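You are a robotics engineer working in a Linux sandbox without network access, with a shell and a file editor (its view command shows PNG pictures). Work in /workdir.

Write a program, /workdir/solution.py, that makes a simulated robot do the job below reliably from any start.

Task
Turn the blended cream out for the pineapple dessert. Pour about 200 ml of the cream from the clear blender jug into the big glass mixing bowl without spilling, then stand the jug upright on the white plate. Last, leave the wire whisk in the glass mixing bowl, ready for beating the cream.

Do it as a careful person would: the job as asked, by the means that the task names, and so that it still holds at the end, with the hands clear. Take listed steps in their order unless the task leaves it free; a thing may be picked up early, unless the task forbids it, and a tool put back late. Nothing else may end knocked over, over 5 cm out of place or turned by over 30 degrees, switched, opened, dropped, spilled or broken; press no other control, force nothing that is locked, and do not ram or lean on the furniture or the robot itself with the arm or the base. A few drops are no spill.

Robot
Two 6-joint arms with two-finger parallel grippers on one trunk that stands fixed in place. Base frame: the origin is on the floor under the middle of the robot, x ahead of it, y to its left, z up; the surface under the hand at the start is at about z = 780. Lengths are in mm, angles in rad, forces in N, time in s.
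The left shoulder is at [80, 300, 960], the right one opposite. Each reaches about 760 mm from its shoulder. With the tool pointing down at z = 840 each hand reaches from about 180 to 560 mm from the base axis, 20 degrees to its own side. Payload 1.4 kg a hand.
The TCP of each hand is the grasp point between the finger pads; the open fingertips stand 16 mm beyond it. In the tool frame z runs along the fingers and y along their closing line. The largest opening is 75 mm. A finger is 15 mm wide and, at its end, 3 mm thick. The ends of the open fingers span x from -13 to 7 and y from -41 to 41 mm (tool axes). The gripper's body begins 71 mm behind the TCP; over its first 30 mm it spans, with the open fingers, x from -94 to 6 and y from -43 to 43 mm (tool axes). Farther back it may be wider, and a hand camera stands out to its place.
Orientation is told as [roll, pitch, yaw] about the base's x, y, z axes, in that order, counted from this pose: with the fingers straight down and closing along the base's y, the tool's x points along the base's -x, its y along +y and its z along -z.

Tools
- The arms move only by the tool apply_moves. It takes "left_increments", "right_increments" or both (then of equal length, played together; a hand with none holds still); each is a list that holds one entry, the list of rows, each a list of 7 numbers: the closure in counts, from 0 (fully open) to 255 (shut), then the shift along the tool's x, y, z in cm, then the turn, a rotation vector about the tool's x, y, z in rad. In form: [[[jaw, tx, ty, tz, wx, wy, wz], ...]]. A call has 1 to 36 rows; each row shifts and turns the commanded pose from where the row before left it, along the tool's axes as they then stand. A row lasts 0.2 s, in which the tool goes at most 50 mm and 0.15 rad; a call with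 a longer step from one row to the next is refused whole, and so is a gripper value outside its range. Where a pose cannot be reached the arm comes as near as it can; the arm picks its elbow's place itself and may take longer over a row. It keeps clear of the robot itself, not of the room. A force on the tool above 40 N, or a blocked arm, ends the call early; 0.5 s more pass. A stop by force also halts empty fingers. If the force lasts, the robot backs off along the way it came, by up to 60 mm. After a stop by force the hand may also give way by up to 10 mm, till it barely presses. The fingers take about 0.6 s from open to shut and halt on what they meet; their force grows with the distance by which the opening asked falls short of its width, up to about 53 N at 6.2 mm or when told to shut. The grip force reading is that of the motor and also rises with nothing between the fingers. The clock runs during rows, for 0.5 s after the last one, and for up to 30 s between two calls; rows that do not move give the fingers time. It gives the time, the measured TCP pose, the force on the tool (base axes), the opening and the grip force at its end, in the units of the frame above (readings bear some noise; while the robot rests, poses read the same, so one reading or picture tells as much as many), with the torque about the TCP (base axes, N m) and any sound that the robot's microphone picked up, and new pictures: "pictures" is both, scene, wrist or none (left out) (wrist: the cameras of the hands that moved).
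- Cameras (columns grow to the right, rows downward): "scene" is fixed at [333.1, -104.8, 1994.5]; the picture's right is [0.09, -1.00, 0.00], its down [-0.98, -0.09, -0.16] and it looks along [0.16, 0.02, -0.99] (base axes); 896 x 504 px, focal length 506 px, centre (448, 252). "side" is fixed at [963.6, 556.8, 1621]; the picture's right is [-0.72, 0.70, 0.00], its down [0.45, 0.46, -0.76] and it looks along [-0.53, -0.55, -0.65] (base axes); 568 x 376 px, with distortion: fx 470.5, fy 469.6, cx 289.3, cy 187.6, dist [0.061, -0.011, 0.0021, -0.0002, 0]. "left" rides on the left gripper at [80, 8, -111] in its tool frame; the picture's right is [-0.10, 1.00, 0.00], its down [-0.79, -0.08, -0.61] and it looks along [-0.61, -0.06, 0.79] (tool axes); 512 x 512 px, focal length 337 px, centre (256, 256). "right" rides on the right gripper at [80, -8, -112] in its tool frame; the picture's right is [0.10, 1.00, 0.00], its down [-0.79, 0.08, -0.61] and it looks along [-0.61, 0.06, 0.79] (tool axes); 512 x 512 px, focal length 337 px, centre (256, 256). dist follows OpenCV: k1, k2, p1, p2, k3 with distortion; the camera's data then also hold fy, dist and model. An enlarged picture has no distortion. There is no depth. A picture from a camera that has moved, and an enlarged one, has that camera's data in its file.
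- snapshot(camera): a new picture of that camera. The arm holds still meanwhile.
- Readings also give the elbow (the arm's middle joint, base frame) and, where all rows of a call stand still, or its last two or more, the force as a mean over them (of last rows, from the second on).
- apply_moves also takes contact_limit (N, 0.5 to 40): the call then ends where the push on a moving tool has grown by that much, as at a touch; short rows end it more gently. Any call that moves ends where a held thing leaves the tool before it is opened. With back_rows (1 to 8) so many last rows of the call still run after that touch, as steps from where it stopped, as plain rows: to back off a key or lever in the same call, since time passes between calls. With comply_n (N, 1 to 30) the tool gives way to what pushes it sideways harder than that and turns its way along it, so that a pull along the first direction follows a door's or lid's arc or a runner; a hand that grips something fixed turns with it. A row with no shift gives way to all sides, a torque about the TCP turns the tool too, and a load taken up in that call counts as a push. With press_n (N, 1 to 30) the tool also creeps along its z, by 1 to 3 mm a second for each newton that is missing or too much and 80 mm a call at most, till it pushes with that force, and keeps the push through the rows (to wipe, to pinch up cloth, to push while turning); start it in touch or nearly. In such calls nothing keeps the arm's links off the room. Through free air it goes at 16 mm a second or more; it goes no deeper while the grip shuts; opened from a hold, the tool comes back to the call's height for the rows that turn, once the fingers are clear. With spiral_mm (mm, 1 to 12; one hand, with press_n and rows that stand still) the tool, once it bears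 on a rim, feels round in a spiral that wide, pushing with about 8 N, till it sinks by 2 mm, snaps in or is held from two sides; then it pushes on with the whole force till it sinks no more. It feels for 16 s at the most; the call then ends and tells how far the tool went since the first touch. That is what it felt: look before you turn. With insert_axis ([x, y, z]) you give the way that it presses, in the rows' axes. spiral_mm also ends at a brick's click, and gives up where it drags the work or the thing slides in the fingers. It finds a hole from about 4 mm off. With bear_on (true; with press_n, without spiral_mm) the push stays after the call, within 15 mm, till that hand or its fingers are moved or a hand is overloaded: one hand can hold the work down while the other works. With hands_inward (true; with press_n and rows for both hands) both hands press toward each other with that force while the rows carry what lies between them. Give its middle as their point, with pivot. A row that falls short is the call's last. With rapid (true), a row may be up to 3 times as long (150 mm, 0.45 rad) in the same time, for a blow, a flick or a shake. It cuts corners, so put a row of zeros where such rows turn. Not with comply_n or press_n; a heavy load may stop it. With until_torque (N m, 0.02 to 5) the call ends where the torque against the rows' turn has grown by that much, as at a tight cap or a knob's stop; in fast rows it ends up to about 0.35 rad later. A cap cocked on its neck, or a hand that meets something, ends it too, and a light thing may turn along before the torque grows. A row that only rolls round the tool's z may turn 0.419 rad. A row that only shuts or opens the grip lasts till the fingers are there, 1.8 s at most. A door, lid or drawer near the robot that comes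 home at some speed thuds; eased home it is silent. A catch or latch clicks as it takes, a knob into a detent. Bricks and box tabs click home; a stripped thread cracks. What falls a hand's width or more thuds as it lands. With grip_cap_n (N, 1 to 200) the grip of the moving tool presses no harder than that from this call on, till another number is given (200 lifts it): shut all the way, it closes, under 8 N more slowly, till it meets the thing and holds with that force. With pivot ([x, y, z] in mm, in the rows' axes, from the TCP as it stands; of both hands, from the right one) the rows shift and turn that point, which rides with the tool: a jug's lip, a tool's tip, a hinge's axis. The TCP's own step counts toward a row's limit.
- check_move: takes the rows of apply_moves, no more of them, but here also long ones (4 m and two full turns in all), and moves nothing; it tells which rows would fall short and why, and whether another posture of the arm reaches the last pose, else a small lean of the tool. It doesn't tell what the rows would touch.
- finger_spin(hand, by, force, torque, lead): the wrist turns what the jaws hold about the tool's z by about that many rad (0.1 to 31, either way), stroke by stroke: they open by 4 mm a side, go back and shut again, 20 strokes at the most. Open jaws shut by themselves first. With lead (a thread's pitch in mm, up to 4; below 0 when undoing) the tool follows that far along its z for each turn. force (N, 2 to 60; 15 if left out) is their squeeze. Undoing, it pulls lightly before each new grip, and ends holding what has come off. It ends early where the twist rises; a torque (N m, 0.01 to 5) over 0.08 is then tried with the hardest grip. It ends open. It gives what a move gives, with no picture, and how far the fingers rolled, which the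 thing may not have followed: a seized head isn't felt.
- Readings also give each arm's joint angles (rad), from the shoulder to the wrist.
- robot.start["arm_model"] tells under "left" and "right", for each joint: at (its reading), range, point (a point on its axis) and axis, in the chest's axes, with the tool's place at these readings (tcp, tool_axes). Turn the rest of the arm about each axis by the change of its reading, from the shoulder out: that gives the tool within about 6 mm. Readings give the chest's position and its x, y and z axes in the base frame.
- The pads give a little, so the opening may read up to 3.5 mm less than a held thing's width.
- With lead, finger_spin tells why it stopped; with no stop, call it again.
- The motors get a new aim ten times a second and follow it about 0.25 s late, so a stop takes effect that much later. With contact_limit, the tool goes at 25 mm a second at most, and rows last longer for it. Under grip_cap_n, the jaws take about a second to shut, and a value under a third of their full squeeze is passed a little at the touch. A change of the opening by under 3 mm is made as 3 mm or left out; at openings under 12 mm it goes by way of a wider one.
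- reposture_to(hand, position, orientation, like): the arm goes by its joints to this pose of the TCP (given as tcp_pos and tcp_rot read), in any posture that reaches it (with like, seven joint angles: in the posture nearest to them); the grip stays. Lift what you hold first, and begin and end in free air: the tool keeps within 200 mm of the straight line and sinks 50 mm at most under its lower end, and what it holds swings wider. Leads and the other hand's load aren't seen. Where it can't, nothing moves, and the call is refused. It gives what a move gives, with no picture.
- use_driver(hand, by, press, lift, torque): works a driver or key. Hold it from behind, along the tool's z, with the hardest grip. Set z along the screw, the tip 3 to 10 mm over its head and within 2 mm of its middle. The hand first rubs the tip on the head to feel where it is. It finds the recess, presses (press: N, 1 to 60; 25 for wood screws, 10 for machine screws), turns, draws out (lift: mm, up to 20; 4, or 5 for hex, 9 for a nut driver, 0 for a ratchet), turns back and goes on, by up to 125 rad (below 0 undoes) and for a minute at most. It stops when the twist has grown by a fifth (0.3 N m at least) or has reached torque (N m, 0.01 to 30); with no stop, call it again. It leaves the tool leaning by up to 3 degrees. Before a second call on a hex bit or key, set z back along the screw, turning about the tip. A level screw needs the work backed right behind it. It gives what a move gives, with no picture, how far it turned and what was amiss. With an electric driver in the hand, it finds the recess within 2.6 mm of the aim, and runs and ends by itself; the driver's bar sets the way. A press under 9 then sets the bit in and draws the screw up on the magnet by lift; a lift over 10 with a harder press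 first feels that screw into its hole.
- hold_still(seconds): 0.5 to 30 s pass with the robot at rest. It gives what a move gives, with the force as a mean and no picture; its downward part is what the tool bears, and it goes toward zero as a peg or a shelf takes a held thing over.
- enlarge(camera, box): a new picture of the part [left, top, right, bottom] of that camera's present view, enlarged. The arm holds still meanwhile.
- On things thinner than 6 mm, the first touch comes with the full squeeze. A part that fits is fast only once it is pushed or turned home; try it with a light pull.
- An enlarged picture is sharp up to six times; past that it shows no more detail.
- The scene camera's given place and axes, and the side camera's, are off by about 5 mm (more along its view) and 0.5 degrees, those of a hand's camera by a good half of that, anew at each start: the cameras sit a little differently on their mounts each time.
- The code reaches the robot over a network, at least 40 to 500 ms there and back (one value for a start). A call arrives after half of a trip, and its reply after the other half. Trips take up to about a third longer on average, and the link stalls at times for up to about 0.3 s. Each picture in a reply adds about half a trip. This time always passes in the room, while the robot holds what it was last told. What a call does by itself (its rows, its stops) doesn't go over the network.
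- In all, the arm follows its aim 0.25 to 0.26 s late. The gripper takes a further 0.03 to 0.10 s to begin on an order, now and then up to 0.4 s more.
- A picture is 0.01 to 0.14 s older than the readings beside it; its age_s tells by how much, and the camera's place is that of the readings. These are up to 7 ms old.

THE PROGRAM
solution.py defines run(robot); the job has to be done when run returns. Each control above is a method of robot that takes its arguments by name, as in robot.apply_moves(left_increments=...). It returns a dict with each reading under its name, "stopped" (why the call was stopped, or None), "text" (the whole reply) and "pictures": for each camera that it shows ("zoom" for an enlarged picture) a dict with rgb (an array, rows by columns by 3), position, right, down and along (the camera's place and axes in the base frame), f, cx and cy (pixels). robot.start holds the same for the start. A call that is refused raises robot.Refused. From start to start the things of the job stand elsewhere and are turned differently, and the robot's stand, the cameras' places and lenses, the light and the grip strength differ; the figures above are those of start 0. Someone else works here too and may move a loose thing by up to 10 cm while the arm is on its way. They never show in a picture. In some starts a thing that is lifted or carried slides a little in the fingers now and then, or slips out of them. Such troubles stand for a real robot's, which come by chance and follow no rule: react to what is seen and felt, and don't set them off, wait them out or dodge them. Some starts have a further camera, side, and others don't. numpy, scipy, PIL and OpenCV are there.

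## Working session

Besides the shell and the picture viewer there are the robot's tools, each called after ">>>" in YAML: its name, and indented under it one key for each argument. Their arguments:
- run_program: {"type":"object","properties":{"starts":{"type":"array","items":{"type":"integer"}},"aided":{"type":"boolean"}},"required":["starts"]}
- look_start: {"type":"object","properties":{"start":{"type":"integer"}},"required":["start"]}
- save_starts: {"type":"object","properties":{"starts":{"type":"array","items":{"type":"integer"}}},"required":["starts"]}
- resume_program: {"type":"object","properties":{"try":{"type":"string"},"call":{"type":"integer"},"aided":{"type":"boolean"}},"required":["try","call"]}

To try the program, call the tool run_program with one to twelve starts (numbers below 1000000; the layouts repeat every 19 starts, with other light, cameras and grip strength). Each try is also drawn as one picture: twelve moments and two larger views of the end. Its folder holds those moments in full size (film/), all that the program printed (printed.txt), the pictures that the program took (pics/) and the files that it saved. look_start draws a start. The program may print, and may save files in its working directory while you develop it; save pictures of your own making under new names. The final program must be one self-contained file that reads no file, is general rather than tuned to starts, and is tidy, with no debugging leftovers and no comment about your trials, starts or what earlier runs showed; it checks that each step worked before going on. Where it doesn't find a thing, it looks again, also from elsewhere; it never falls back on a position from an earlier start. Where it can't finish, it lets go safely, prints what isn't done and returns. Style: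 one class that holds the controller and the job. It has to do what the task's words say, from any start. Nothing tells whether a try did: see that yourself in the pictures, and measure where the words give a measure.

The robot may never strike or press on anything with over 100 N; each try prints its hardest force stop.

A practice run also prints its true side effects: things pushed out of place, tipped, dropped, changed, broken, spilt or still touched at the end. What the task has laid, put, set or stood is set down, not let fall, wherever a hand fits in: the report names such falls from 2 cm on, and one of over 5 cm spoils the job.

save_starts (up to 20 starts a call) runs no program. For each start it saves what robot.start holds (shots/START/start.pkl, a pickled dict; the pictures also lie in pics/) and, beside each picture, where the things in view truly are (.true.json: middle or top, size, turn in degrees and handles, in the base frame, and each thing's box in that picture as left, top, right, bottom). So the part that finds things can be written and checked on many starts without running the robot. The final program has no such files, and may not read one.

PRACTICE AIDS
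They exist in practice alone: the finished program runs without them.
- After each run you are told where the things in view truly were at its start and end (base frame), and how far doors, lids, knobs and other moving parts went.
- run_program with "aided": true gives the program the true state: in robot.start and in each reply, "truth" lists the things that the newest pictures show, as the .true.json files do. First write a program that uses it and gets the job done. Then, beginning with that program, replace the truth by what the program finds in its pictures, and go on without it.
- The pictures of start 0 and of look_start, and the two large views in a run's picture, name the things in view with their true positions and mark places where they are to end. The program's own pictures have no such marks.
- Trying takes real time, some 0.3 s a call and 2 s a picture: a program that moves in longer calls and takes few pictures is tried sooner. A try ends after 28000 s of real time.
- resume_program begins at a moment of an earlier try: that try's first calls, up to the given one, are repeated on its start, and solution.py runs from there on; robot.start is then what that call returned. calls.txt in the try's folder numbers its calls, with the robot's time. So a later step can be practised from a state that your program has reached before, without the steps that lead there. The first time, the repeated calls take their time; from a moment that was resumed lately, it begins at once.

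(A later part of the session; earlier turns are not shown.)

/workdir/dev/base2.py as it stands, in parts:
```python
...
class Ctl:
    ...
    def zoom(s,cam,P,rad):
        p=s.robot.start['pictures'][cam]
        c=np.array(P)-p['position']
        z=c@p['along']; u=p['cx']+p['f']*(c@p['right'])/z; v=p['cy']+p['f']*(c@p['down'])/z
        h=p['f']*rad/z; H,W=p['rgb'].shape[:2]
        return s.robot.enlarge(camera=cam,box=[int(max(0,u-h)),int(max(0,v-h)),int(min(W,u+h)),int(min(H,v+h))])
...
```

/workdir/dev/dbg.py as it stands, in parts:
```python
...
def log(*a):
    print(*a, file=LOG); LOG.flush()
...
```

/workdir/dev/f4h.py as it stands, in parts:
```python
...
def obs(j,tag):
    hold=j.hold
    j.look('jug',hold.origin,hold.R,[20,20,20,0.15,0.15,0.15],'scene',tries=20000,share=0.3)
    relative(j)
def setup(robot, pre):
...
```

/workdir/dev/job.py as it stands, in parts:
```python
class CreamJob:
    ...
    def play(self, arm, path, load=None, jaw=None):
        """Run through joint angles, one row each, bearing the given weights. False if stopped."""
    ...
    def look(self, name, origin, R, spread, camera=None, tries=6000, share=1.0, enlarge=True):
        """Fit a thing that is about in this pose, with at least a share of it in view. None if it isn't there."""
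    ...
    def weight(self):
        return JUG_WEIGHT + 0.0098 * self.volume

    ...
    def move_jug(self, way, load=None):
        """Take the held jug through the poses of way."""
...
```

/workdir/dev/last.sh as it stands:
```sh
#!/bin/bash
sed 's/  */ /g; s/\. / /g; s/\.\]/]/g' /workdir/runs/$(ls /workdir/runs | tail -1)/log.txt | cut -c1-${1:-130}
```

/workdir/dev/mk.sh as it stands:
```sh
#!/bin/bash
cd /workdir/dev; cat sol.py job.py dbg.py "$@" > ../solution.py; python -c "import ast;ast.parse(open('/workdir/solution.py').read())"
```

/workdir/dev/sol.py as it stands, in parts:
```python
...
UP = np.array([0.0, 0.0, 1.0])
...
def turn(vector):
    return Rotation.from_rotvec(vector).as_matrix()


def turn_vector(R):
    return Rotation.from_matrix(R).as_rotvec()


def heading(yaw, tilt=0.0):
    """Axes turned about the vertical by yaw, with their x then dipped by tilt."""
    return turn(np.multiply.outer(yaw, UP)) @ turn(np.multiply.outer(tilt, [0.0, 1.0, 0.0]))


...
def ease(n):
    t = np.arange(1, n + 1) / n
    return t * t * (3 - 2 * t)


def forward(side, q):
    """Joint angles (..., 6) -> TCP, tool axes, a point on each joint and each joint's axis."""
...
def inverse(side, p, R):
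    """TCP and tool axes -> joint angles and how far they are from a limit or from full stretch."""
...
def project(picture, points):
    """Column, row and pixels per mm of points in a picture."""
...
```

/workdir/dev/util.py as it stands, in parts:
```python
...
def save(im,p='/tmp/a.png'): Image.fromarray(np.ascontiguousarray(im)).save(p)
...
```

>>> resume_program:
  try: "044_start1005"
  call: 166

```text
start 1005: the program ran to its end; ended at 451 s after 29 calls; force stops 0; side effects: jug is still touched; picture: runs/051_start1005/film.png
truly, at the start (base frame, mm): blender jug middle [659.0, 84.0, 891.0], turned -88.0 degrees; glass mixing bowl middle [592.0, -338.0, 830.0], turned -141.0 degrees; side plate middle [482.0, 307.0, 790.0], turned -3.0 degrees; whisk middle [429.0, 12.0, 807.0], turned 93.0 degrees; teaspoon middle [792.0, 224.0, 834.0], turned -75.0 degrees; small black cup middle [798.0, 195.0, 808.0], turned -90.0 degrees; filler cap middle [765.0, 500.0, 801.0], turned -70.0 degrees; blender lid middle [765.0, 500.0, 792.0], turned -70.0 degrees; drinking glass middle [808.0, -190.0, 826.0], turned -90.0 degrees
truly, at the end (base frame, mm): blender jug middle [481.0, 322.0, 981.0], turned -99.0 degrees; glass mixing bowl middle [592.0, -338.0, 830.0], turned -141.0 degrees; side plate middle [482.0, 307.0, 790.0], turned -3.0 degrees; whisk middle [429.0, 12.0, 807.0], turned 93.0 degrees; filler cap middle [765.0, 500.0, 801.0], turned -70.0 degrees; blender lid middle [765.0, 500.0, 792.0], turned -70.0 degrees; teaspoon middle [792.0, 224.0, 834.0], turned -75.0 degrees; small black cup middle [798.0, 195.0, 808.0], turned -90.0 degrees
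truly, parts that move: blender speed dial turns from 0 (shut) to 135 (open) degrees: 0 at the start, 0 to 0 on the way, 0 at the end; pulse button slides from 0 (shut) to 3 (open) mm: -0 at the start, -0 to -0 on the way, -0 at the end
```

```bash
cd /workdir/dev; ./last.sh | grep -v 'left at'
```

```text
[1] fit jug scene (602 -100 781 y-101.7 t0.8 s-0.3) 0.433 d [-1 -8 1] [-0.3 0.8 0.4]
 HAND rel rot [ 22.6 -12.1 41.4] tcp in jug [-114 6 136] 0.16
[2|374s] carry [479 309 860 y-105.0 t0.0]
[4] fit jug scene (474 311 868 y-104.4 t2.0 s-2.1) 0.418 d [-0 -5 8] [-2.1 1.9 0.6]
 HAND rel rot [ 0.4 -0.2 35.2] tcp in jug [-105 16 143] 0.15
rows 21
[7] fit jug scene (506 126 865 y-99.4 t3.5 s-0.7) 0.424 d [-7 -4 5] [-0.7 3.5 -0.1]
 HAND rel rot [-0.6 -0.1 36 ] tcp in jug [-106 15 143] 0.16
rows 21
[10] fit jug scene (477 311 874 y-103.3 t2.6 s-0.5) 0.415 d [-2 -3 14] [-0.6 2.6 1.7]
 HAND rel rot [ 1.7 -0.6 34.9] tcp in jug [-102 21 146] 0.16
rows 15
[13] fit jug scene (503 126 861 y-95.9 t3.7 s-1.3) 0.407 d [-6 -8 1] [-1.4 3.7 3.4]
 HAND rel rot [ 6.3 -2.4 36 ] tcp in jug [-102 21 145] 0.15
rows 15
[16] fit jug scene (470 313 871 y-99.6 t3.0 s-3.3) 0.426 d [ -1 -10 11] [-3.4 2.8 5.3]
 HAND rel rot [ 45.9 -16.3 36.7] tcp in jug [-114 4 142] 0.14
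rows 11
[19] fit jug scene (498 128 859 y-94.9 t3.8 s-3.5) 0.411 d [ -7 -13 -1] [-3.6 3.7 4.2]
 HAND rel rot [ 0.5 0.6 35.3] tcp in jug [-102 21 144] 0.14
rows 11
[22] fit jug scene (470 315 872 y-99.6 t3.1 s-3.1) 0.425 d [ -3 -11 12] [-3.3 2.9 5.3]
 HAND rel rot [ 45.9 -16.5 37 ] tcp in jug [-114 3 142] 0.14
rows 8
[25] fit jug scene (498 126 860 y-94.9 t3.9 s-3.4) 0.418 d [ -5 -12 -0] [-3.5 3.8 4.3]
 HAND rel rot [-29.5 13.5 47.6] tcp in jug [-115 4 147] 0.13
rows 8
[28] fit jug scene (471 312 871 y-99.5 t3.1 s-3.3) 0.421 d [-1 -9 11] [-3.4 2.9 5.4]
 HAND rel rot [-0.3 0.7 35.4] tcp in jug [-100 24 145] 0.14
```

```bash
cd /workdir/dev; cat > f4.py <<'E'
relative=lambda j:None
@guarded
def run(robot):
    j=setup(robot,0); hold=j.hold
    a=hold.pose+[0,0,70,0,0]; b=np.array([530,302,852,np.radians(105),0])
    way=np.vstack([[hold.pose]*3,hold.pose+(a-hold.pose)*ease(21)[:,None]])
    j.move_jug(way,np.r_[.3,.6,.85,np.ones(21)]*j.weight()); obs(j,'lift')
    for n,goal in zip((54,54,36,36,27,27,21,21,15,15),[b,a]*5):
        log('rows',n); j.move_jug(hold.pose+(goal-hold.pose)*ease(n)[:,None]); obs(j,'move')
E
./mk.sh f4h.py f4.py
```

```text
(no output)
```

>>> resume_program:
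  try: "044_start2017"
  call: 159

```text
start 2017: the program ran to its end; ended at 353 s after 13 calls; force stops 0; side effects: jug tipped; spilled 20 ml or g; jug was dropped, not set down; something was spilt; picture: runs/052_start2017/film.png
truly, at the start (base frame, mm): blender jug middle [618.0, -21.0, 891.0], turned -1.0 degrees; glass mixing bowl middle [627.0, -265.0, 830.0], turned -2.0 degrees; side plate middle [533.0, 309.0, 790.0], turned -178.0 degrees; whisk middle [441.0, -139.0, 807.0], turned -98.0 degrees; blender lid middle [765.0, 450.0, 792.0], turned -70.0 degrees; drinking glass middle [808.0, -240.0, 826.0], turned -90.0 degrees; teaspoon middle [792.0, 174.0, 834.0], turned -75.0 degrees; small black cup middle [798.0, 145.0, 808.0], turned -90.0 degrees
truly, at the end (base frame, mm): blender jug middle [554.0, -33.0, 831.0], turned 28.0 degrees; glass mixing bowl middle [627.0, -265.0, 830.0], turned -2.0 degrees; side plate middle [533.0, 309.0, 790.0], turned -178.0 degrees; whisk middle [441.0, -139.0, 807.0], turned -98.0 degrees
truly, parts that move: blender speed dial turns from 0 (shut) to 135 (open) degrees: 0 at the start, 0 to 0 on the way, 0 at the end; pulse button slides from 0 (shut) to 3 (open) mm: -0 at the start, -0 to -0 on the way, -0 at the end
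EXC
```

```bash
cd /workdir/dev; ./last.sh | grep -v 'left at'
```

```text
[2] fit jug scene (530 107 785 y89.3 t1.2 s0.8) 0.429 d [ 1 -1 5] [ 0.8 1.2 -0.9]
[4] fit jug scene (500 170 867 y88.0 t-16.5 s0.9) 0.118 d [63 30 17] [ 0.7 -16.5 -1.4]
rows 54
 !! call 5 stopped: stopped in row 1 (left hand): the held thing left the tool; the commanded pose is now the measured one
[5|338s] let_go left HANDLE_GRIPS1
Traceback (most recent call last):
 File "solution.py", line 1426, in run
 try: f(robot)
 ~^^^^^^^
 File "solution.py", line 1489, in run
 log('rows',n); j.move_jug(hold.pose+(goal-hold.pose)*ease(n)[:,None]); obs(j,'move')
 ~~~~~~~~~~^^^^^^^^^^^^^^^^^^^^^^^^^^^^^^^^^^^^^^^^^^^^
 File "solution.py", line 978, in move_jug
 raise RuntimeError("the jug has slipped out of the fingers")
RuntimeError: the jug has slipped out of the fingers
```

```bash
cd /workdir/dev; ./last.sh | head -8; cat ../runs/052_start2017/calls.txt | tail -14 | head -7; ls ../runs/052_start2017/film; python - <<'E'
from PIL import Image
import glob
d='/workdir/runs/052_start2017/'
fs=sorted(glob.glob(d+'pics/*zoom.png'))[-2:]
W=Image.new('RGB',(1400,504))
for k,f in enumerate(fs): W.paste(Image.open(f).convert('RGB').crop((100,0,800,504)),(700*k,0))
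W.save('/tmp/a.png')
E
```

```text
[1] left at [544 3 937] err [-1 2 7] [ 1.9 -1 0.1] lag 8 gap 14.8 F [-3.5, 1.3, 1.3]
[2] fit jug scene (530 107 785 y89.3 t1.2 s0.8) 0.429 d [ 1 -1 5] [ 0.8 1.2 -0.9]
[3] left at [ 547 3 1032] err [ 2 1 26] [ 0.1 -3.8 -0.1] lag 20 gap 15.1 F [-0.1, 0.0, -3.5]
[4] fit jug scene (500 170 867 y88.0 t-16.5 s0.9) 0.118 d [63 30 17] [ 0.7 -16.5 -1.4]
rows 54
 !! call 5 stopped: stopped in row 1 (left hand): the held thing left the tool; the commanded pose is now the measured one
[5] left at [ 547 3 1036] err [-0 0 0] [0 0 0] lag 47 gap 0.0 F [-0.2, 0.0, -3.4]
[5|338s] let_go left HANDLE_GRIPS1
159 327.5 s apply_moves
160 329.8 s apply_moves
161 329.9 s enlarge
162 336.2 s apply_moves
163 336.4 s enlarge
164 338.1 s apply_moves
165 339.1 s apply_moves
00_326s.png
01_326s.png
02_326s.png
03_344s.png
04_344s.png
05_344s.png
06_344s.png
07_344s.png
08_344s.png
09_353s.png
10_353s.png
11_353s.png
```

View /tmp/a.png

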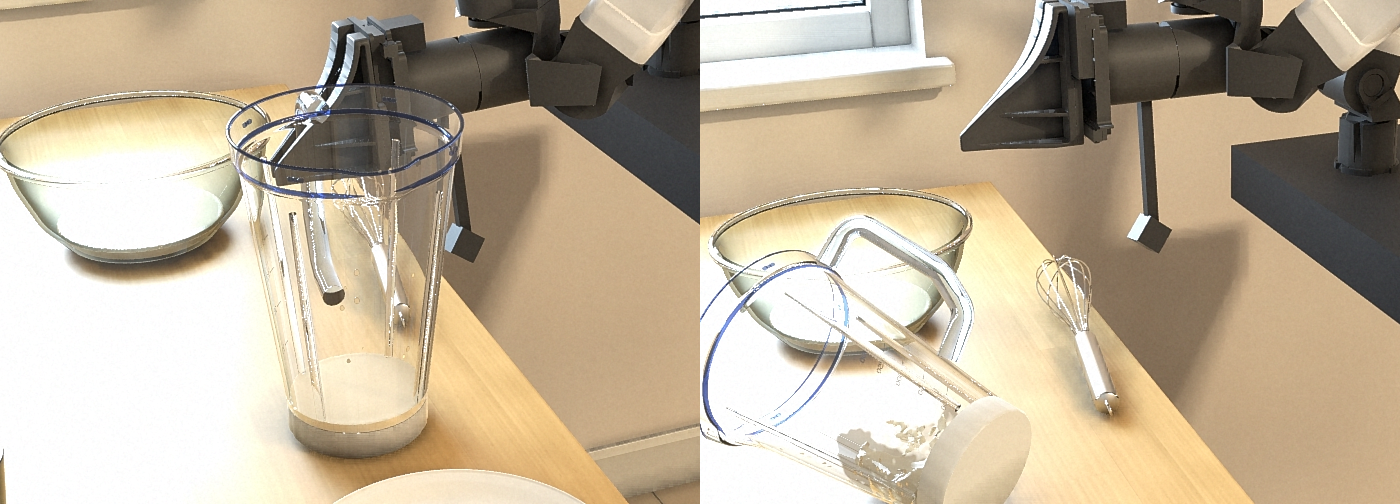

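```bash
cd /workdir/dev; cat >> f4h.py <<'E'
def trial2(robot, pre, lean, lift=7, n=15, rounds=2, height=70):
    j=setup(robot,pre); hold=j.hold; arm=hold.arm
    j.robot.snapshot(camera='left')
    g=hold.grip; p0,A0=forward(arm.side,arm.aim)[:2]
    A1=turn(np.radians(lean)*np.cross(A0[:,2],UP))@A0
    t=ease(lift)[:,None]; sw=turn_vector(A0.T@A1)
    path=inverse(arm.side,p0+t*height*UP,A0@turn(sw*t))[0]
    j.play(arm,np.vstack([[arm.aim]*3,path]),np.r_[.3,.6,.85,np.ones(lift)]*j.weight())
    def see():
        p,A=forward(arm.side,arm.aim)[:2]; R=A@g.axes.T
        j.look('jug',p-hold.offset-R@g.point,R,[20,20,20,0.15,0.15,0.15],'scene',tries=20000,share=0.3)
    see()
    a=(p0+height*UP,A1); b=(a[0]+[30,200,0],heading(0.26)@A1)
    for p,A in [b,a]*rounds:
        q,B=forward(arm.side,arm.aim)[:2]; t=ease(n)[:,None]
        if not j.play(arm,inverse(arm.side,q+(p-q)*t,B@turn(turn_vector(B.T@A)*t))[0]): break
        see()
    j.robot.snapshot(camera='left')
E
cat > f4.py <<'E'
@guarded
def run(robot): trial2(robot,16,8)
E
./mk.sh f4h.py f4.py
```

```text
(no output)
```

>>> resume_program:
  try: "044_start2017"
  call: 159

```text
start 2017: the program ran to its end; ended at 362 s after 16 calls; force stops 0; side effects: jug is still touched; picture: runs/053_start2017/film.png
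truly, at the start (base frame, mm): blender jug middle [618.0, -21.0, 891.0], turned -1.0 degrees; glass mixing bowl middle [627.0, -265.0, 830.0], turned -2.0 degrees; side plate middle [533.0, 309.0, 790.0], turned -178.0 degrees; whisk middle [441.0, -139.0, 807.0], turned -98.0 degrees; blender lid middle [765.0, 450.0, 792.0], turned -70.0 degrees; drinking glass middle [808.0, -240.0, 826.0], turned -90.0 degrees; teaspoon middle [792.0, 174.0, 834.0], turned -75.0 degrees; small black cup middle [798.0, 145.0, 808.0], turned -90.0 degrees
truly, at the end (base frame, mm): blender jug middle [541.0, 92.0, 967.0], turned 89.0 degrees; glass mixing bowl middle [627.0, -265.0, 830.0], turned -2.0 degrees; side plate middle [533.0, 309.0, 790.0], turned -178.0 degrees; whisk middle [441.0, -139.0, 807.0], turned -98.0 degrees; blender speed dial middle [807.0, -41.0, 857.0], turned to 0.0 degrees (shut 0.0, open 135.0); pulse button middle [813.0, -46.0, 818.0], slid to -0.0 (shut 0.0, open 3.0); teaspoon middle [792.0, 174.0, 834.0], turned -75.0 degrees; small black cup middle [798.0, 145.0, 808.0], turned -90.0 degrees; blender base middle [895.0, -41.0, 857.0], turned -90.0 degrees; drinking glass middle [808.0, -240.0, 826.0], turned -90.0 degrees
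truly, parts that move: blender speed dial turns from 0 (shut) to 135 (open) degrees: 0 at the start, 0 to 0 on the way, 0 at the end; pulse button slides from 0 (shut) to 3 (open) mm: -0 at the start, -0 to -0 on the way, -0 at the end
```

```bash
cd /workdir/dev; ./last.sh
```

```text
[1] left at [544 -2 933] err [-2 -3 4] [-0.5 -0.6 -0.7] lag 5 gap 29.6 F [-2.6, 0.9, -0.3]
[2] left at [543 -6 928] err [-2 -4 -1] [ 1.1 -0.6 -0.2] lag 5 gap 29.4 F [1.5, -3.7, -1.8]
[3] left at [545 -1 928] err [ 0 0 -1] [ 2 -0.6 0.1] lag 1 gap 15.3 F [1.3, -2.5, -0.9]
[4] fit jug scene (531 104 784 y91.2 t1.2 s1.1) 0.423 d [-2 -2 4] [1.1 1.2 1 ]
[6] left at [ 547 -2 1004] err [ 2 -1 5] [-0 -1.5 -0.4] lag 58 gap 14.6 F [4.4, -3.1, -7.3]
[7] fit jug scene (557 95 847 y88.6 t4.7 s-7.7) 0.433 d [-3 -8 1] [ 0 2.5 -2.7]
[8] left at [ 578 196 1007] err [ 3 -3 9] [ 0.5 -2.2 -0.1] lag 55 gap 14.6 F [3.2, -1.9, -8.5]
[9] fit jug scene (563 293 853 y102.6 t4.7 s-8.5) 0.411 d [ -7 -10 6] [-0.7 2.6 -3.7]
[10] left at [ 545 1 1015] err [-0 2 17] [-0.8 -2.5 0 ] lag 47 gap 14.6 F [-6.6, 4.1, -2.5]
[11] fit jug scene (557 97 858 y89.4 t5.6 s-8.7) 0.435 d [-1 -9 12] [-1 3.2 -2 ]
[12] left at [ 578 197 1007] err [ 3 -2 9] [ 0.6 -2 -0.1] lag 55 gap 14.6 F [2.6, -1.5, -6.8]
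[13] fit jug scene (562 294 852 y102.6 t4.3 s-8.3) 0.399 d [ -6 -10 6] [-0.6 2.2 -3.7]
[14] left at [ 545 2 1016] err [-1 3 18] [-1.1 -2.7 0.1] lag 46 gap 14.6 F [-3.6, 3.9, -3.4]
[15] fit jug scene (558 97 859 y89.3 t5.7 s-9.0) 0.451 d [ -2 -10 13] [-1.3 3.4 -2.1]
```

```bash
cd /workdir/dev; cat > f4.py <<'E'
@guarded
def run(robot): trial2(robot,16,0,lift=21,n=14,rounds=2)
E
./mk.sh f4h.py f4.py
```

```text
(no output)
```

>>> resume_program:
  try: "044_start2017"
  call: 159

```text
start 2017: the program ran to its end; ended at 363 s after 16 calls; force stops 0; side effects: jug is still touched; picture: runs/054_start2017/film.png
truly, at the start (base frame, mm): blender jug middle [618.0, -21.0, 891.0], turned -1.0 degrees; glass mixing bowl middle [627.0, -265.0, 830.0], turned -2.0 degrees; side plate middle [533.0, 309.0, 790.0], turned -178.0 degrees; whisk middle [441.0, -139.0, 807.0], turned -98.0 degrees; blender lid middle [765.0, 450.0, 792.0], turned -70.0 degrees; drinking glass middle [808.0, -240.0, 826.0], turned -90.0 degrees; teaspoon middle [792.0, 174.0, 834.0], turned -75.0 degrees; small black cup middle [798.0, 145.0, 808.0], turned -90.0 degrees
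truly, at the end (base frame, mm): blender jug middle [537.0, 93.0, 972.0], turned 91.0 degrees; glass mixing bowl middle [627.0, -265.0, 830.0], turned -2.0 degrees; side plate middle [533.0, 309.0, 790.0], turned -178.0 degrees; whisk middle [441.0, -139.0, 807.0], turned -98.0 degrees; blender speed dial middle [807.0, -41.0, 857.0], turned to 0.0 degrees (shut 0.0, open 135.0); pulse button middle [813.0, -46.0, 818.0], slid to -0.0 (shut 0.0, open 3.0); teaspoon middle [792.0, 174.0, 834.0], turned -75.0 degrees; small black cup middle [798.0, 145.0, 808.0], turned -90.0 degrees; blender base middle [895.0, -41.0, 857.0], turned -90.0 degrees; drinking glass middle [808.0, -240.0, 826.0], turned -90.0 degrees
truly, parts that move: blender speed dial turns from 0 (shut) to 135 (open) degrees: 0 at the start, 0 to 0 on the way, 0 at the end; pulse button slides from 0 (shut) to 3 (open) mm: -0 at the start, -0 to -0 on the way, -0 at the end
```

```bash
cd /workdir/dev; ./last.sh | grep -v 'left at'; cat > f4.py <<'E'
@guarded
def run(robot): trial2(robot,16,8,lift=21,n=14,rounds=2)
E
./mk.sh f4h.py f4.py
```

```text
[4] fit jug scene (531 104 784 y91.2 t1.2 s1.1) 0.423 d [-2 -2 4] [1.1 1.2 1 ]
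[7] fit jug scene (534 101 852 y90.9 t2.2 s0.2) 0.433 d [-2 -4 2] [ 0.2 2.2 -0.3]
[9] fit jug scene (540 293 860 y105.1 t2.0 s0.1) 0.394 d [-6 -6 10] [ 0.1 2 -1 ]
[11] fit jug scene (539 103 867 y91.8 t3.2 s-1.1) 0.421 d [-1 -8 17] [-1.1 3.2 0.6]
[13] fit jug scene (541 294 860 y104.4 t2.0 s-0.2) 0.390 d [-5 -7 10] [-0.1 2 -1.7]
[15] fit jug scene (543 103 864 y90.9 t4.1 s-3.5) 0.421 d [ -1 -13 14] [-3.5 4.1 -0.4]
```

>>> resume_program:
  try: "044_start2017"
  call: 159

```text
start 2017: the program ran to its end; ended at 363 s after 16 calls; force stops 0; side effects: jug is still touched; picture: runs/055_start2017/film.png
truly, at the start (base frame, mm): blender jug middle [618.0, -21.0, 891.0], turned -1.0 degrees; glass mixing bowl middle [627.0, -265.0, 830.0], turned -2.0 degrees; side plate middle [533.0, 309.0, 790.0], turned -178.0 degrees; whisk middle [441.0, -139.0, 807.0], turned -98.0 degrees; blender lid middle [765.0, 450.0, 792.0], turned -70.0 degrees; drinking glass middle [808.0, -240.0, 826.0], turned -90.0 degrees; teaspoon middle [792.0, 174.0, 834.0], turned -75.0 degrees; small black cup middle [798.0, 145.0, 808.0], turned -90.0 degrees
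truly, at the end (base frame, mm): blender jug middle [538.0, 94.0, 967.0], turned 86.0 degrees; glass mixing bowl middle [627.0, -265.0, 830.0], turned -2.0 degrees; side plate middle [533.0, 309.0, 790.0], turned -178.0 degrees; whisk middle [441.0, -139.0, 807.0], turned -98.0 degrees; blender speed dial middle [807.0, -41.0, 857.0], turned to 0.0 degrees (shut 0.0, open 135.0); pulse button middle [813.0, -46.0, 818.0], slid to -0.0 (shut 0.0, open 3.0); teaspoon middle [792.0, 174.0, 834.0], turned -75.0 degrees; small black cup middle [798.0, 145.0, 808.0], turned -90.0 degrees; blender base middle [895.0, -41.0, 857.0], turned -90.0 degrees; drinking glass middle [808.0, -240.0, 826.0], turned -90.0 degrees
truly, parts that move: blender speed dial turns from 0 (shut) to 135 (open) degrees: 0 at the start, 0 to 0 on the way, 0 at the end; pulse button slides from 0 (shut) to 3 (open) mm: -0 at the start, -0 to -0 on the way, -0 at the end
```

```bash
cd /workdir/dev; ./last.sh | grep -v 'left at'; cat > f4.py <<'E'
@guarded
def run(robot): trial2(robot,0,8,lift=7,n=15,rounds=2)
E
./mk.sh f4h.py f4.py
```

```text
[4] fit jug scene (531 104 784 y91.2 t1.2 s1.1) 0.423 d [-2 -2 4] [1.1 1.2 1 ]
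[7] fit jug scene (556 94 846 y89.8 t4.9 s-8.1) 0.449 d [-3 -7 -1] [-0.4 2.5 -1.6]
[9] fit jug scene (564 293 852 y105.4 t5.1 s-8.8) 0.420 d [ -7 -11 5] [-1.2 2.6 -0.9]
[11] fit jug scene (558 97 857 y90.2 t5.9 s-9.4) 0.448 d [ -1 -10 11] [-1.8 3.5 -1.3]
[13] fit jug scene (558 293 852 y101.8 t4.1 s-6.9) 0.403 d [-5 -5 6] [ 0.9 2 -4.3]
[15] fit jug scene (549 102 859 y85.5 t4.3 s-5.3) 0.431 d [ 4 -1 14] [ 2.6 2.4 -5.7]
```

>>> resume_program:
  try: "044_start2017"
  call: 159

```text
start 2017: the program ran to its end; ended at 357 s after 14 calls; force stops 0; side effects: jug is still touched; picture: runs/056_start2017/film.png
truly, at the start (base frame, mm): blender jug middle [618.0, -21.0, 891.0], turned -1.0 degrees; glass mixing bowl middle [627.0, -265.0, 830.0], turned -2.0 degrees; side plate middle [533.0, 309.0, 790.0], turned -178.0 degrees; whisk middle [441.0, -139.0, 807.0], turned -98.0 degrees; blender lid middle [765.0, 450.0, 792.0], turned -70.0 degrees; drinking glass middle [808.0, -240.0, 826.0], turned -90.0 degrees; teaspoon middle [792.0, 174.0, 834.0], turned -75.0 degrees; small black cup middle [798.0, 145.0, 808.0], turned -90.0 degrees
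truly, at the end (base frame, mm): blender jug middle [533.0, 95.0, 966.0], turned 91.0 degrees; glass mixing bowl middle [627.0, -265.0, 830.0], turned -2.0 degrees; side plate middle [533.0, 309.0, 790.0], turned -178.0 degrees; whisk middle [441.0, -139.0, 807.0], turned -98.0 degrees; blender speed dial middle [807.0, -41.0, 857.0], turned to 0.0 degrees (shut 0.0, open 135.0); pulse button middle [813.0, -46.0, 818.0], slid to -0.0 (shut 0.0, open 3.0); teaspoon middle [792.0, 174.0, 834.0], turned -75.0 degrees; small black cup middle [798.0, 145.0, 808.0], turned -90.0 degrees; blender base middle [895.0, -41.0, 857.0], turned -90.0 degrees; drinking glass middle [808.0, -240.0, 826.0], turned -90.0 degrees
truly, parts that move: blender speed dial turns from 0 (shut) to 135 (open) degrees: 0 at the start, 0 to 0 on the way, 0 at the end; pulse button slides from 0 (shut) to 3 (open) mm: -0 at the start, -0 to -0 on the way, -0 at the end
```

```bash
cd /workdir/dev; ./last.sh | grep -v 'left at'
```

```text
[2] fit jug scene (530 107 785 y89.0 t1.2 s0.7) 0.430 d [ 1 -1 5] [ 0.7 1.2 -1.1]
[5] fit jug scene (553 104 847 y89.4 t1.9 s-6.7) 0.438 d [-2 -3 -4] [1.3 1.8 0.3]
[7] fit jug scene (557 301 853 y103.0 t1.7 s-7.3) 0.402 d [-7 -5 3] [ 0.7 1.7 -0.9]
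[9] fit jug scene (553 104 858 y89.6 t2.8 s-8.0) 0.436 d [-2 -5 7] [-0.1 2.6 0.5]
[11] fit jug scene (556 299 852 y103.0 t1.5 s-7.2) 0.404 d [-8 -4 1] [ 0.8 1.5 -0.9]
[13] fit jug scene (541 104 858 y90.7 t3.1 s-4.7) 0.430 d [-2 8 9] [3.3 2.9 1.7]
```

```bash
cd /workdir/dev; cat > dv.sh <<'E'
#!/bin/bash
# compact list of pose deviations of the last run
./last.sh 200 | awk '/left at|right at/{for(i=1;i<=NF;i++) if($i=="gap") g=$(i+1)} /fit jug/{s=$0; sub(/.*\) /,"",s); gsub(/[][]/," ",s); n=split(s,a," "); printf "z%s s%.0f y%.0f g%s%s | ", a[5],a[6],a[8],g,(a[1]<0.3?"?":"")} /!!|Error/{print}'; echo
E
chmod +x dv.sh; cat > f4.py <<'E'
@guarded
def run(robot): trial2(robot,0,8,lift=9,n=15,rounds=10)
E
./mk.sh f4h.py f4.py
```

```text
(no output)
```

>>> resume_program:
  try: "044_start2017"
  call: 159

```text
start 2017: the program ran to its end; ended at 442 s after 46 calls; force stops 0; side effects: jug is still touched; picture: runs/057_start2017/film.png
truly, at the start (base frame, mm): blender jug middle [618.0, -21.0, 891.0], turned -1.0 degrees; glass mixing bowl middle [627.0, -265.0, 830.0], turned -2.0 degrees; side plate middle [533.0, 309.0, 790.0], turned -178.0 degrees; whisk middle [441.0, -139.0, 807.0], turned -98.0 degrees; blender lid middle [765.0, 450.0, 792.0], turned -70.0 degrees; drinking glass middle [808.0, -240.0, 826.0], turned -90.0 degrees; teaspoon middle [792.0, 174.0, 834.0], turned -75.0 degrees; small black cup middle [798.0, 145.0, 808.0], turned -90.0 degrees
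truly, at the end (base frame, mm): blender jug middle [532.0, 94.0, 966.0], turned 83.0 degrees; glass mixing bowl middle [627.0, -265.0, 830.0], turned -2.0 degrees; side plate middle [533.0, 309.0, 790.0], turned -178.0 degrees; whisk middle [441.0, -139.0, 807.0], turned -98.0 degrees; blender speed dial middle [807.0, -41.0, 857.0], turned to 0.0 degrees (shut 0.0, open 135.0); pulse button middle [813.0, -46.0, 818.0], slid to -0.0 (shut 0.0, open 3.0); teaspoon middle [792.0, 174.0, 834.0], turned -75.0 degrees; small black cup middle [798.0, 145.0, 808.0], turned -90.0 degrees; blender base middle [895.0, -41.0, 857.0], turned -90.0 degrees; drinking glass middle [808.0, -240.0, 826.0], turned -90.0 degrees
truly, parts that move: blender speed dial turns from 0 (shut) to 135 (open) degrees: 0 at the start, 0 to 0 on the way, 0 at the end; pulse button slides from 0 (shut) to 3 (open) mm: -0 at the start, -0 to -0 on the way, -0 at the end
```

```bash
cd /workdir/dev; ./dv.sh; cat > f4.py <<'E'
@guarded
def run(robot): trial2(robot,16,0,lift=9,n=15,rounds=10)
E
./mk.sh f4h.py f4.py
```

```text
z5 s1 y-1 g14.8 | z-6 s2 y-0 g14.8 | z3 s4 y-0 g14.6 | z9 s3 y1 g14.6 | z2 s4 y-1 g14.6 | z10 s7 y-0 g14.3 | z5 s8 y-1 g14.3 | z10 s7 y-0 g14.3 | z4 s8 y-1 g14.3 | z9 s7 y-0 g14.3 | z4 s8 y-1 g14.3 | z12 s9 y-1 g14.0 | z6 s10 y-2 g14.0 | z10 s10 y-1 g14.0 | z4 s12 y-3 g14.0 | z11 s12 y-4 g13.8 | z4 s13 y-5 g13.8 | z13 s12 y-4 g13.8 | z5 s13 y-5 g13.8 | z12 s12 y-4 g13.8 | z4 s13 y-5 g13.8 | z13 s14 y-6 g13.8 | 
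```

>>> resume_program:
  try: "044_start2017"
  call: 159

```text
start 2017: the program ran to its end; ended at 447 s after 48 calls; force stops 0; side effects: jug is still touched; picture: runs/058_start2017/film.png
truly, at the start (base frame, mm): blender jug middle [618.0, -21.0, 891.0], turned -1.0 degrees; glass mixing bowl middle [627.0, -265.0, 830.0], turned -2.0 degrees; side plate middle [533.0, 309.0, 790.0], turned -178.0 degrees; whisk middle [441.0, -139.0, 807.0], turned -98.0 degrees; blender lid middle [765.0, 450.0, 792.0], turned -70.0 degrees; drinking glass middle [808.0, -240.0, 826.0], turned -90.0 degrees; teaspoon middle [792.0, 174.0, 834.0], turned -75.0 degrees; small black cup middle [798.0, 145.0, 808.0], turned -90.0 degrees
truly, at the end (base frame, mm): blender jug middle [546.0, 92.0, 974.0], turned 63.0 degrees; glass mixing bowl middle [627.0, -265.0, 830.0], turned -2.0 degrees; side plate middle [533.0, 309.0, 790.0], turned -178.0 degrees; whisk middle [441.0, -139.0, 807.0], turned -98.0 degrees; blender speed dial middle [807.0, -41.0, 857.0], turned to 0.0 degrees (shut 0.0, open 135.0); pulse button middle [813.0, -46.0, 818.0], slid to -0.0 (shut 0.0, open 3.0); teaspoon middle [792.0, 174.0, 834.0], turned -75.0 degrees; small black cup middle [798.0, 145.0, 808.0], turned -90.0 degrees; blender base middle [895.0, -41.0, 857.0], turned -90.0 degrees; drinking glass middle [808.0, -240.0, 826.0], turned -90.0 degrees
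truly, parts that move: blender speed dial turns from 0 (shut) to 135 (open) degrees: 0 at the start, 0 to 0 on the way, 0 at the end; pulse button slides from 0 (shut) to 3 (open) mm: -0 at the start, -0 to -0 on the way, -0 at the end
```

```bash
cd /workdir/dev; ./dv.sh
```

```text
z5 s1 y0 g15.1 | z2 s0 y-0 g15.1 | z10 s-0 y-1 g15.1 | z17 s-1 y0 g15.1 | z11 s-0 y-1 g15.1 | z16 s-1 y0 g15.1 | z10 s-0 y-1 g15.1 | z17 s-1 y1 g15.1 | z11 s-0 y-1 g15.1 | z17 s-1 y1 g15.1 | z9 s-0 y-1 g15.1 | z17 s-1 y1 g15.1 | z9 s0 y-1 g15.1 | z16 s-1 y0 g15.1 | z6 s1 y-8 g14.3 | z14 s3 y-11 g13.8 | z8 s5 y-14 g13.5 | z17 s6 y-17 g13.3 | z12 s7 y-8 g13.3 | z15 s6 y-16 g13.3 | z12 s13 y2 g12.7 | z17 s14 y1 g12.7 | 
```

```bash
cd /workdir/dev; cat > f4.py <<'E'
@guarded
def run(robot):
    j=setup(robot,0); hold=j.hold
    a=hold.pose+[0,0,70,0,0]
    way=np.vstack([[hold.pose]*3,hold.pose+(a-hold.pose)*ease(21)[:,None]])
    j.move_jug(way[:-3],np.r_[.3,.6,.85,np.ones(18)]*j.weight())
    u,v,s=project(j.cameras['scene'],np.array([530,70,930.]))
    for k in range(8):
        r=j.robot.enlarge(camera='scene',box=[int(u-190*s),int(v-190*s),int(u+190*s),int(v+190*s)])
        log(r.get('time'),r.get('left_finger_gap'),r.get('left_grasp_force'),r.get('left_tcp_pos'))
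E
./mk.sh f4h.py f4.py
```

```text
(no output)
```

>>> resume_program:
  try: "044_start2017"
  call: 159

```text
start 2017: the program ran to its end; ended at 337 s after 11 calls; force stops 0; side effects: jug is still touched; picture: runs/059_start2017/film.png
truly, at the start (base frame, mm): blender jug middle [618.0, -21.0, 891.0], turned -1.0 degrees; glass mixing bowl middle [627.0, -265.0, 830.0], turned -2.0 degrees; side plate middle [533.0, 309.0, 790.0], turned -178.0 degrees; whisk middle [441.0, -139.0, 807.0], turned -98.0 degrees; blender lid middle [765.0, 450.0, 792.0], turned -70.0 degrees; drinking glass middle [808.0, -240.0, 826.0], turned -90.0 degrees; teaspoon middle [792.0, 174.0, 834.0], turned -75.0 degrees; small black cup middle [798.0, 145.0, 808.0], turned -90.0 degrees
truly, at the end (base frame, mm): blender jug middle [531.0, 91.0, 951.0], turned 90.0 degrees; glass mixing bowl middle [627.0, -265.0, 830.0], turned -2.0 degrees; side plate middle [533.0, 309.0, 790.0], turned -178.0 degrees; whisk middle [441.0, -139.0, 807.0], turned -98.0 degrees; blender speed dial middle [807.0, -41.0, 857.0], turned to 0.0 degrees (shut 0.0, open 135.0); pulse button middle [813.0, -46.0, 818.0], slid to -0.0 (shut 0.0, open 3.0); teaspoon middle [792.0, 174.0, 834.0], turned -75.0 degrees; small black cup middle [798.0, 145.0, 808.0], turned -90.0 degrees; blender base middle [895.0, -41.0, 857.0], turned -90.0 degrees; drinking glass middle [808.0, -240.0, 826.0], turned -90.0 degrees; pineapple piece middle [910.0, 193.0, 815.0], turned 48.0 degrees; pineapple piece middle [899.0, 213.0, 814.0], turned 79.0 degrees
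truly, parts that move: blender speed dial turns from 0 (shut) to 135 (open) degrees: 0 at the start, 0 to 0 on the way, 0 at the end; pulse button slides from 0 (shut) to 3 (open) mm: -0 at the start, -0 to -0 on the way, -0 at the end
```

```bash
cd /workdir/dev; ./last.sh; cat > lp.py <<'E'
import sys,glob,os
from PIL import Image, ImageDraw
d='/workdir/runs/'+sorted(os.listdir('/workdir/runs'))[-1]
n=int(sys.argv[1]); pat=sys.argv[2] if len(sys.argv)>2 else ''
fs=sorted(glob.glob(d+f'/pics/*{pat}.png'),key=lambda f:int(os.path.basename(f).split('_')[0]))[-n:]
cols=min(n,4); w=1400//cols; W=Image.new('RGB',(w*cols,w*((n+cols-1)//cols)))
for k,f in enumerate(fs):
    i=Image.open(f).convert('RGB'); a,b=i.size; m=min(a,b); i=i.crop(((a-m)//2,(b-m)//2,(a+m)//2,(b+m)//2)).resize((w,w))
    ImageDraw.Draw(i).text((3,3),os.path.basename(f),fill=(255,0,0)); W.paste(i,(w*(k%cols),w*(k//cols)))
W.save('/tmp/a.png')
E
python lp.py 8 zoom; tail -11 ../runs/$(ls ../runs | tail -1)/calls.txt | tr '\n' ';'
```

```text
[1] left at [544 3 937] err [-1 2 7] [ 1.9 -1 0.1] lag 8 gap 14.8 F [-3.5, 1.3, 1.3]
[2] fit jug scene (530 107 785 y89.3 t1.2 s0.8) 0.428 d [ 1 -1 5] [ 0.8 1.2 -0.9]
[3] left at [544 3 997] err [-1 0 -6] [ 1 -0.1 -0 ] lag 51 gap 14.8 F [-3.6, 3.0, -9.2]
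None None None None
None None None None
None None None None
None None None None
None None None None
None None None None
None None None None
None None None None
160 329.8 s apply_moves;161 329.9 s enlarge;162 335.7 s apply_moves;163 335.8 s enlarge;164 336.0 s enlarge;165 336.2 s enlarge;166 336.4 s enlarge;167 336.6 s enlarge;168 336.8 s enlarge;169 337.0 s enlarge;170 337.2 s enlarge;
```

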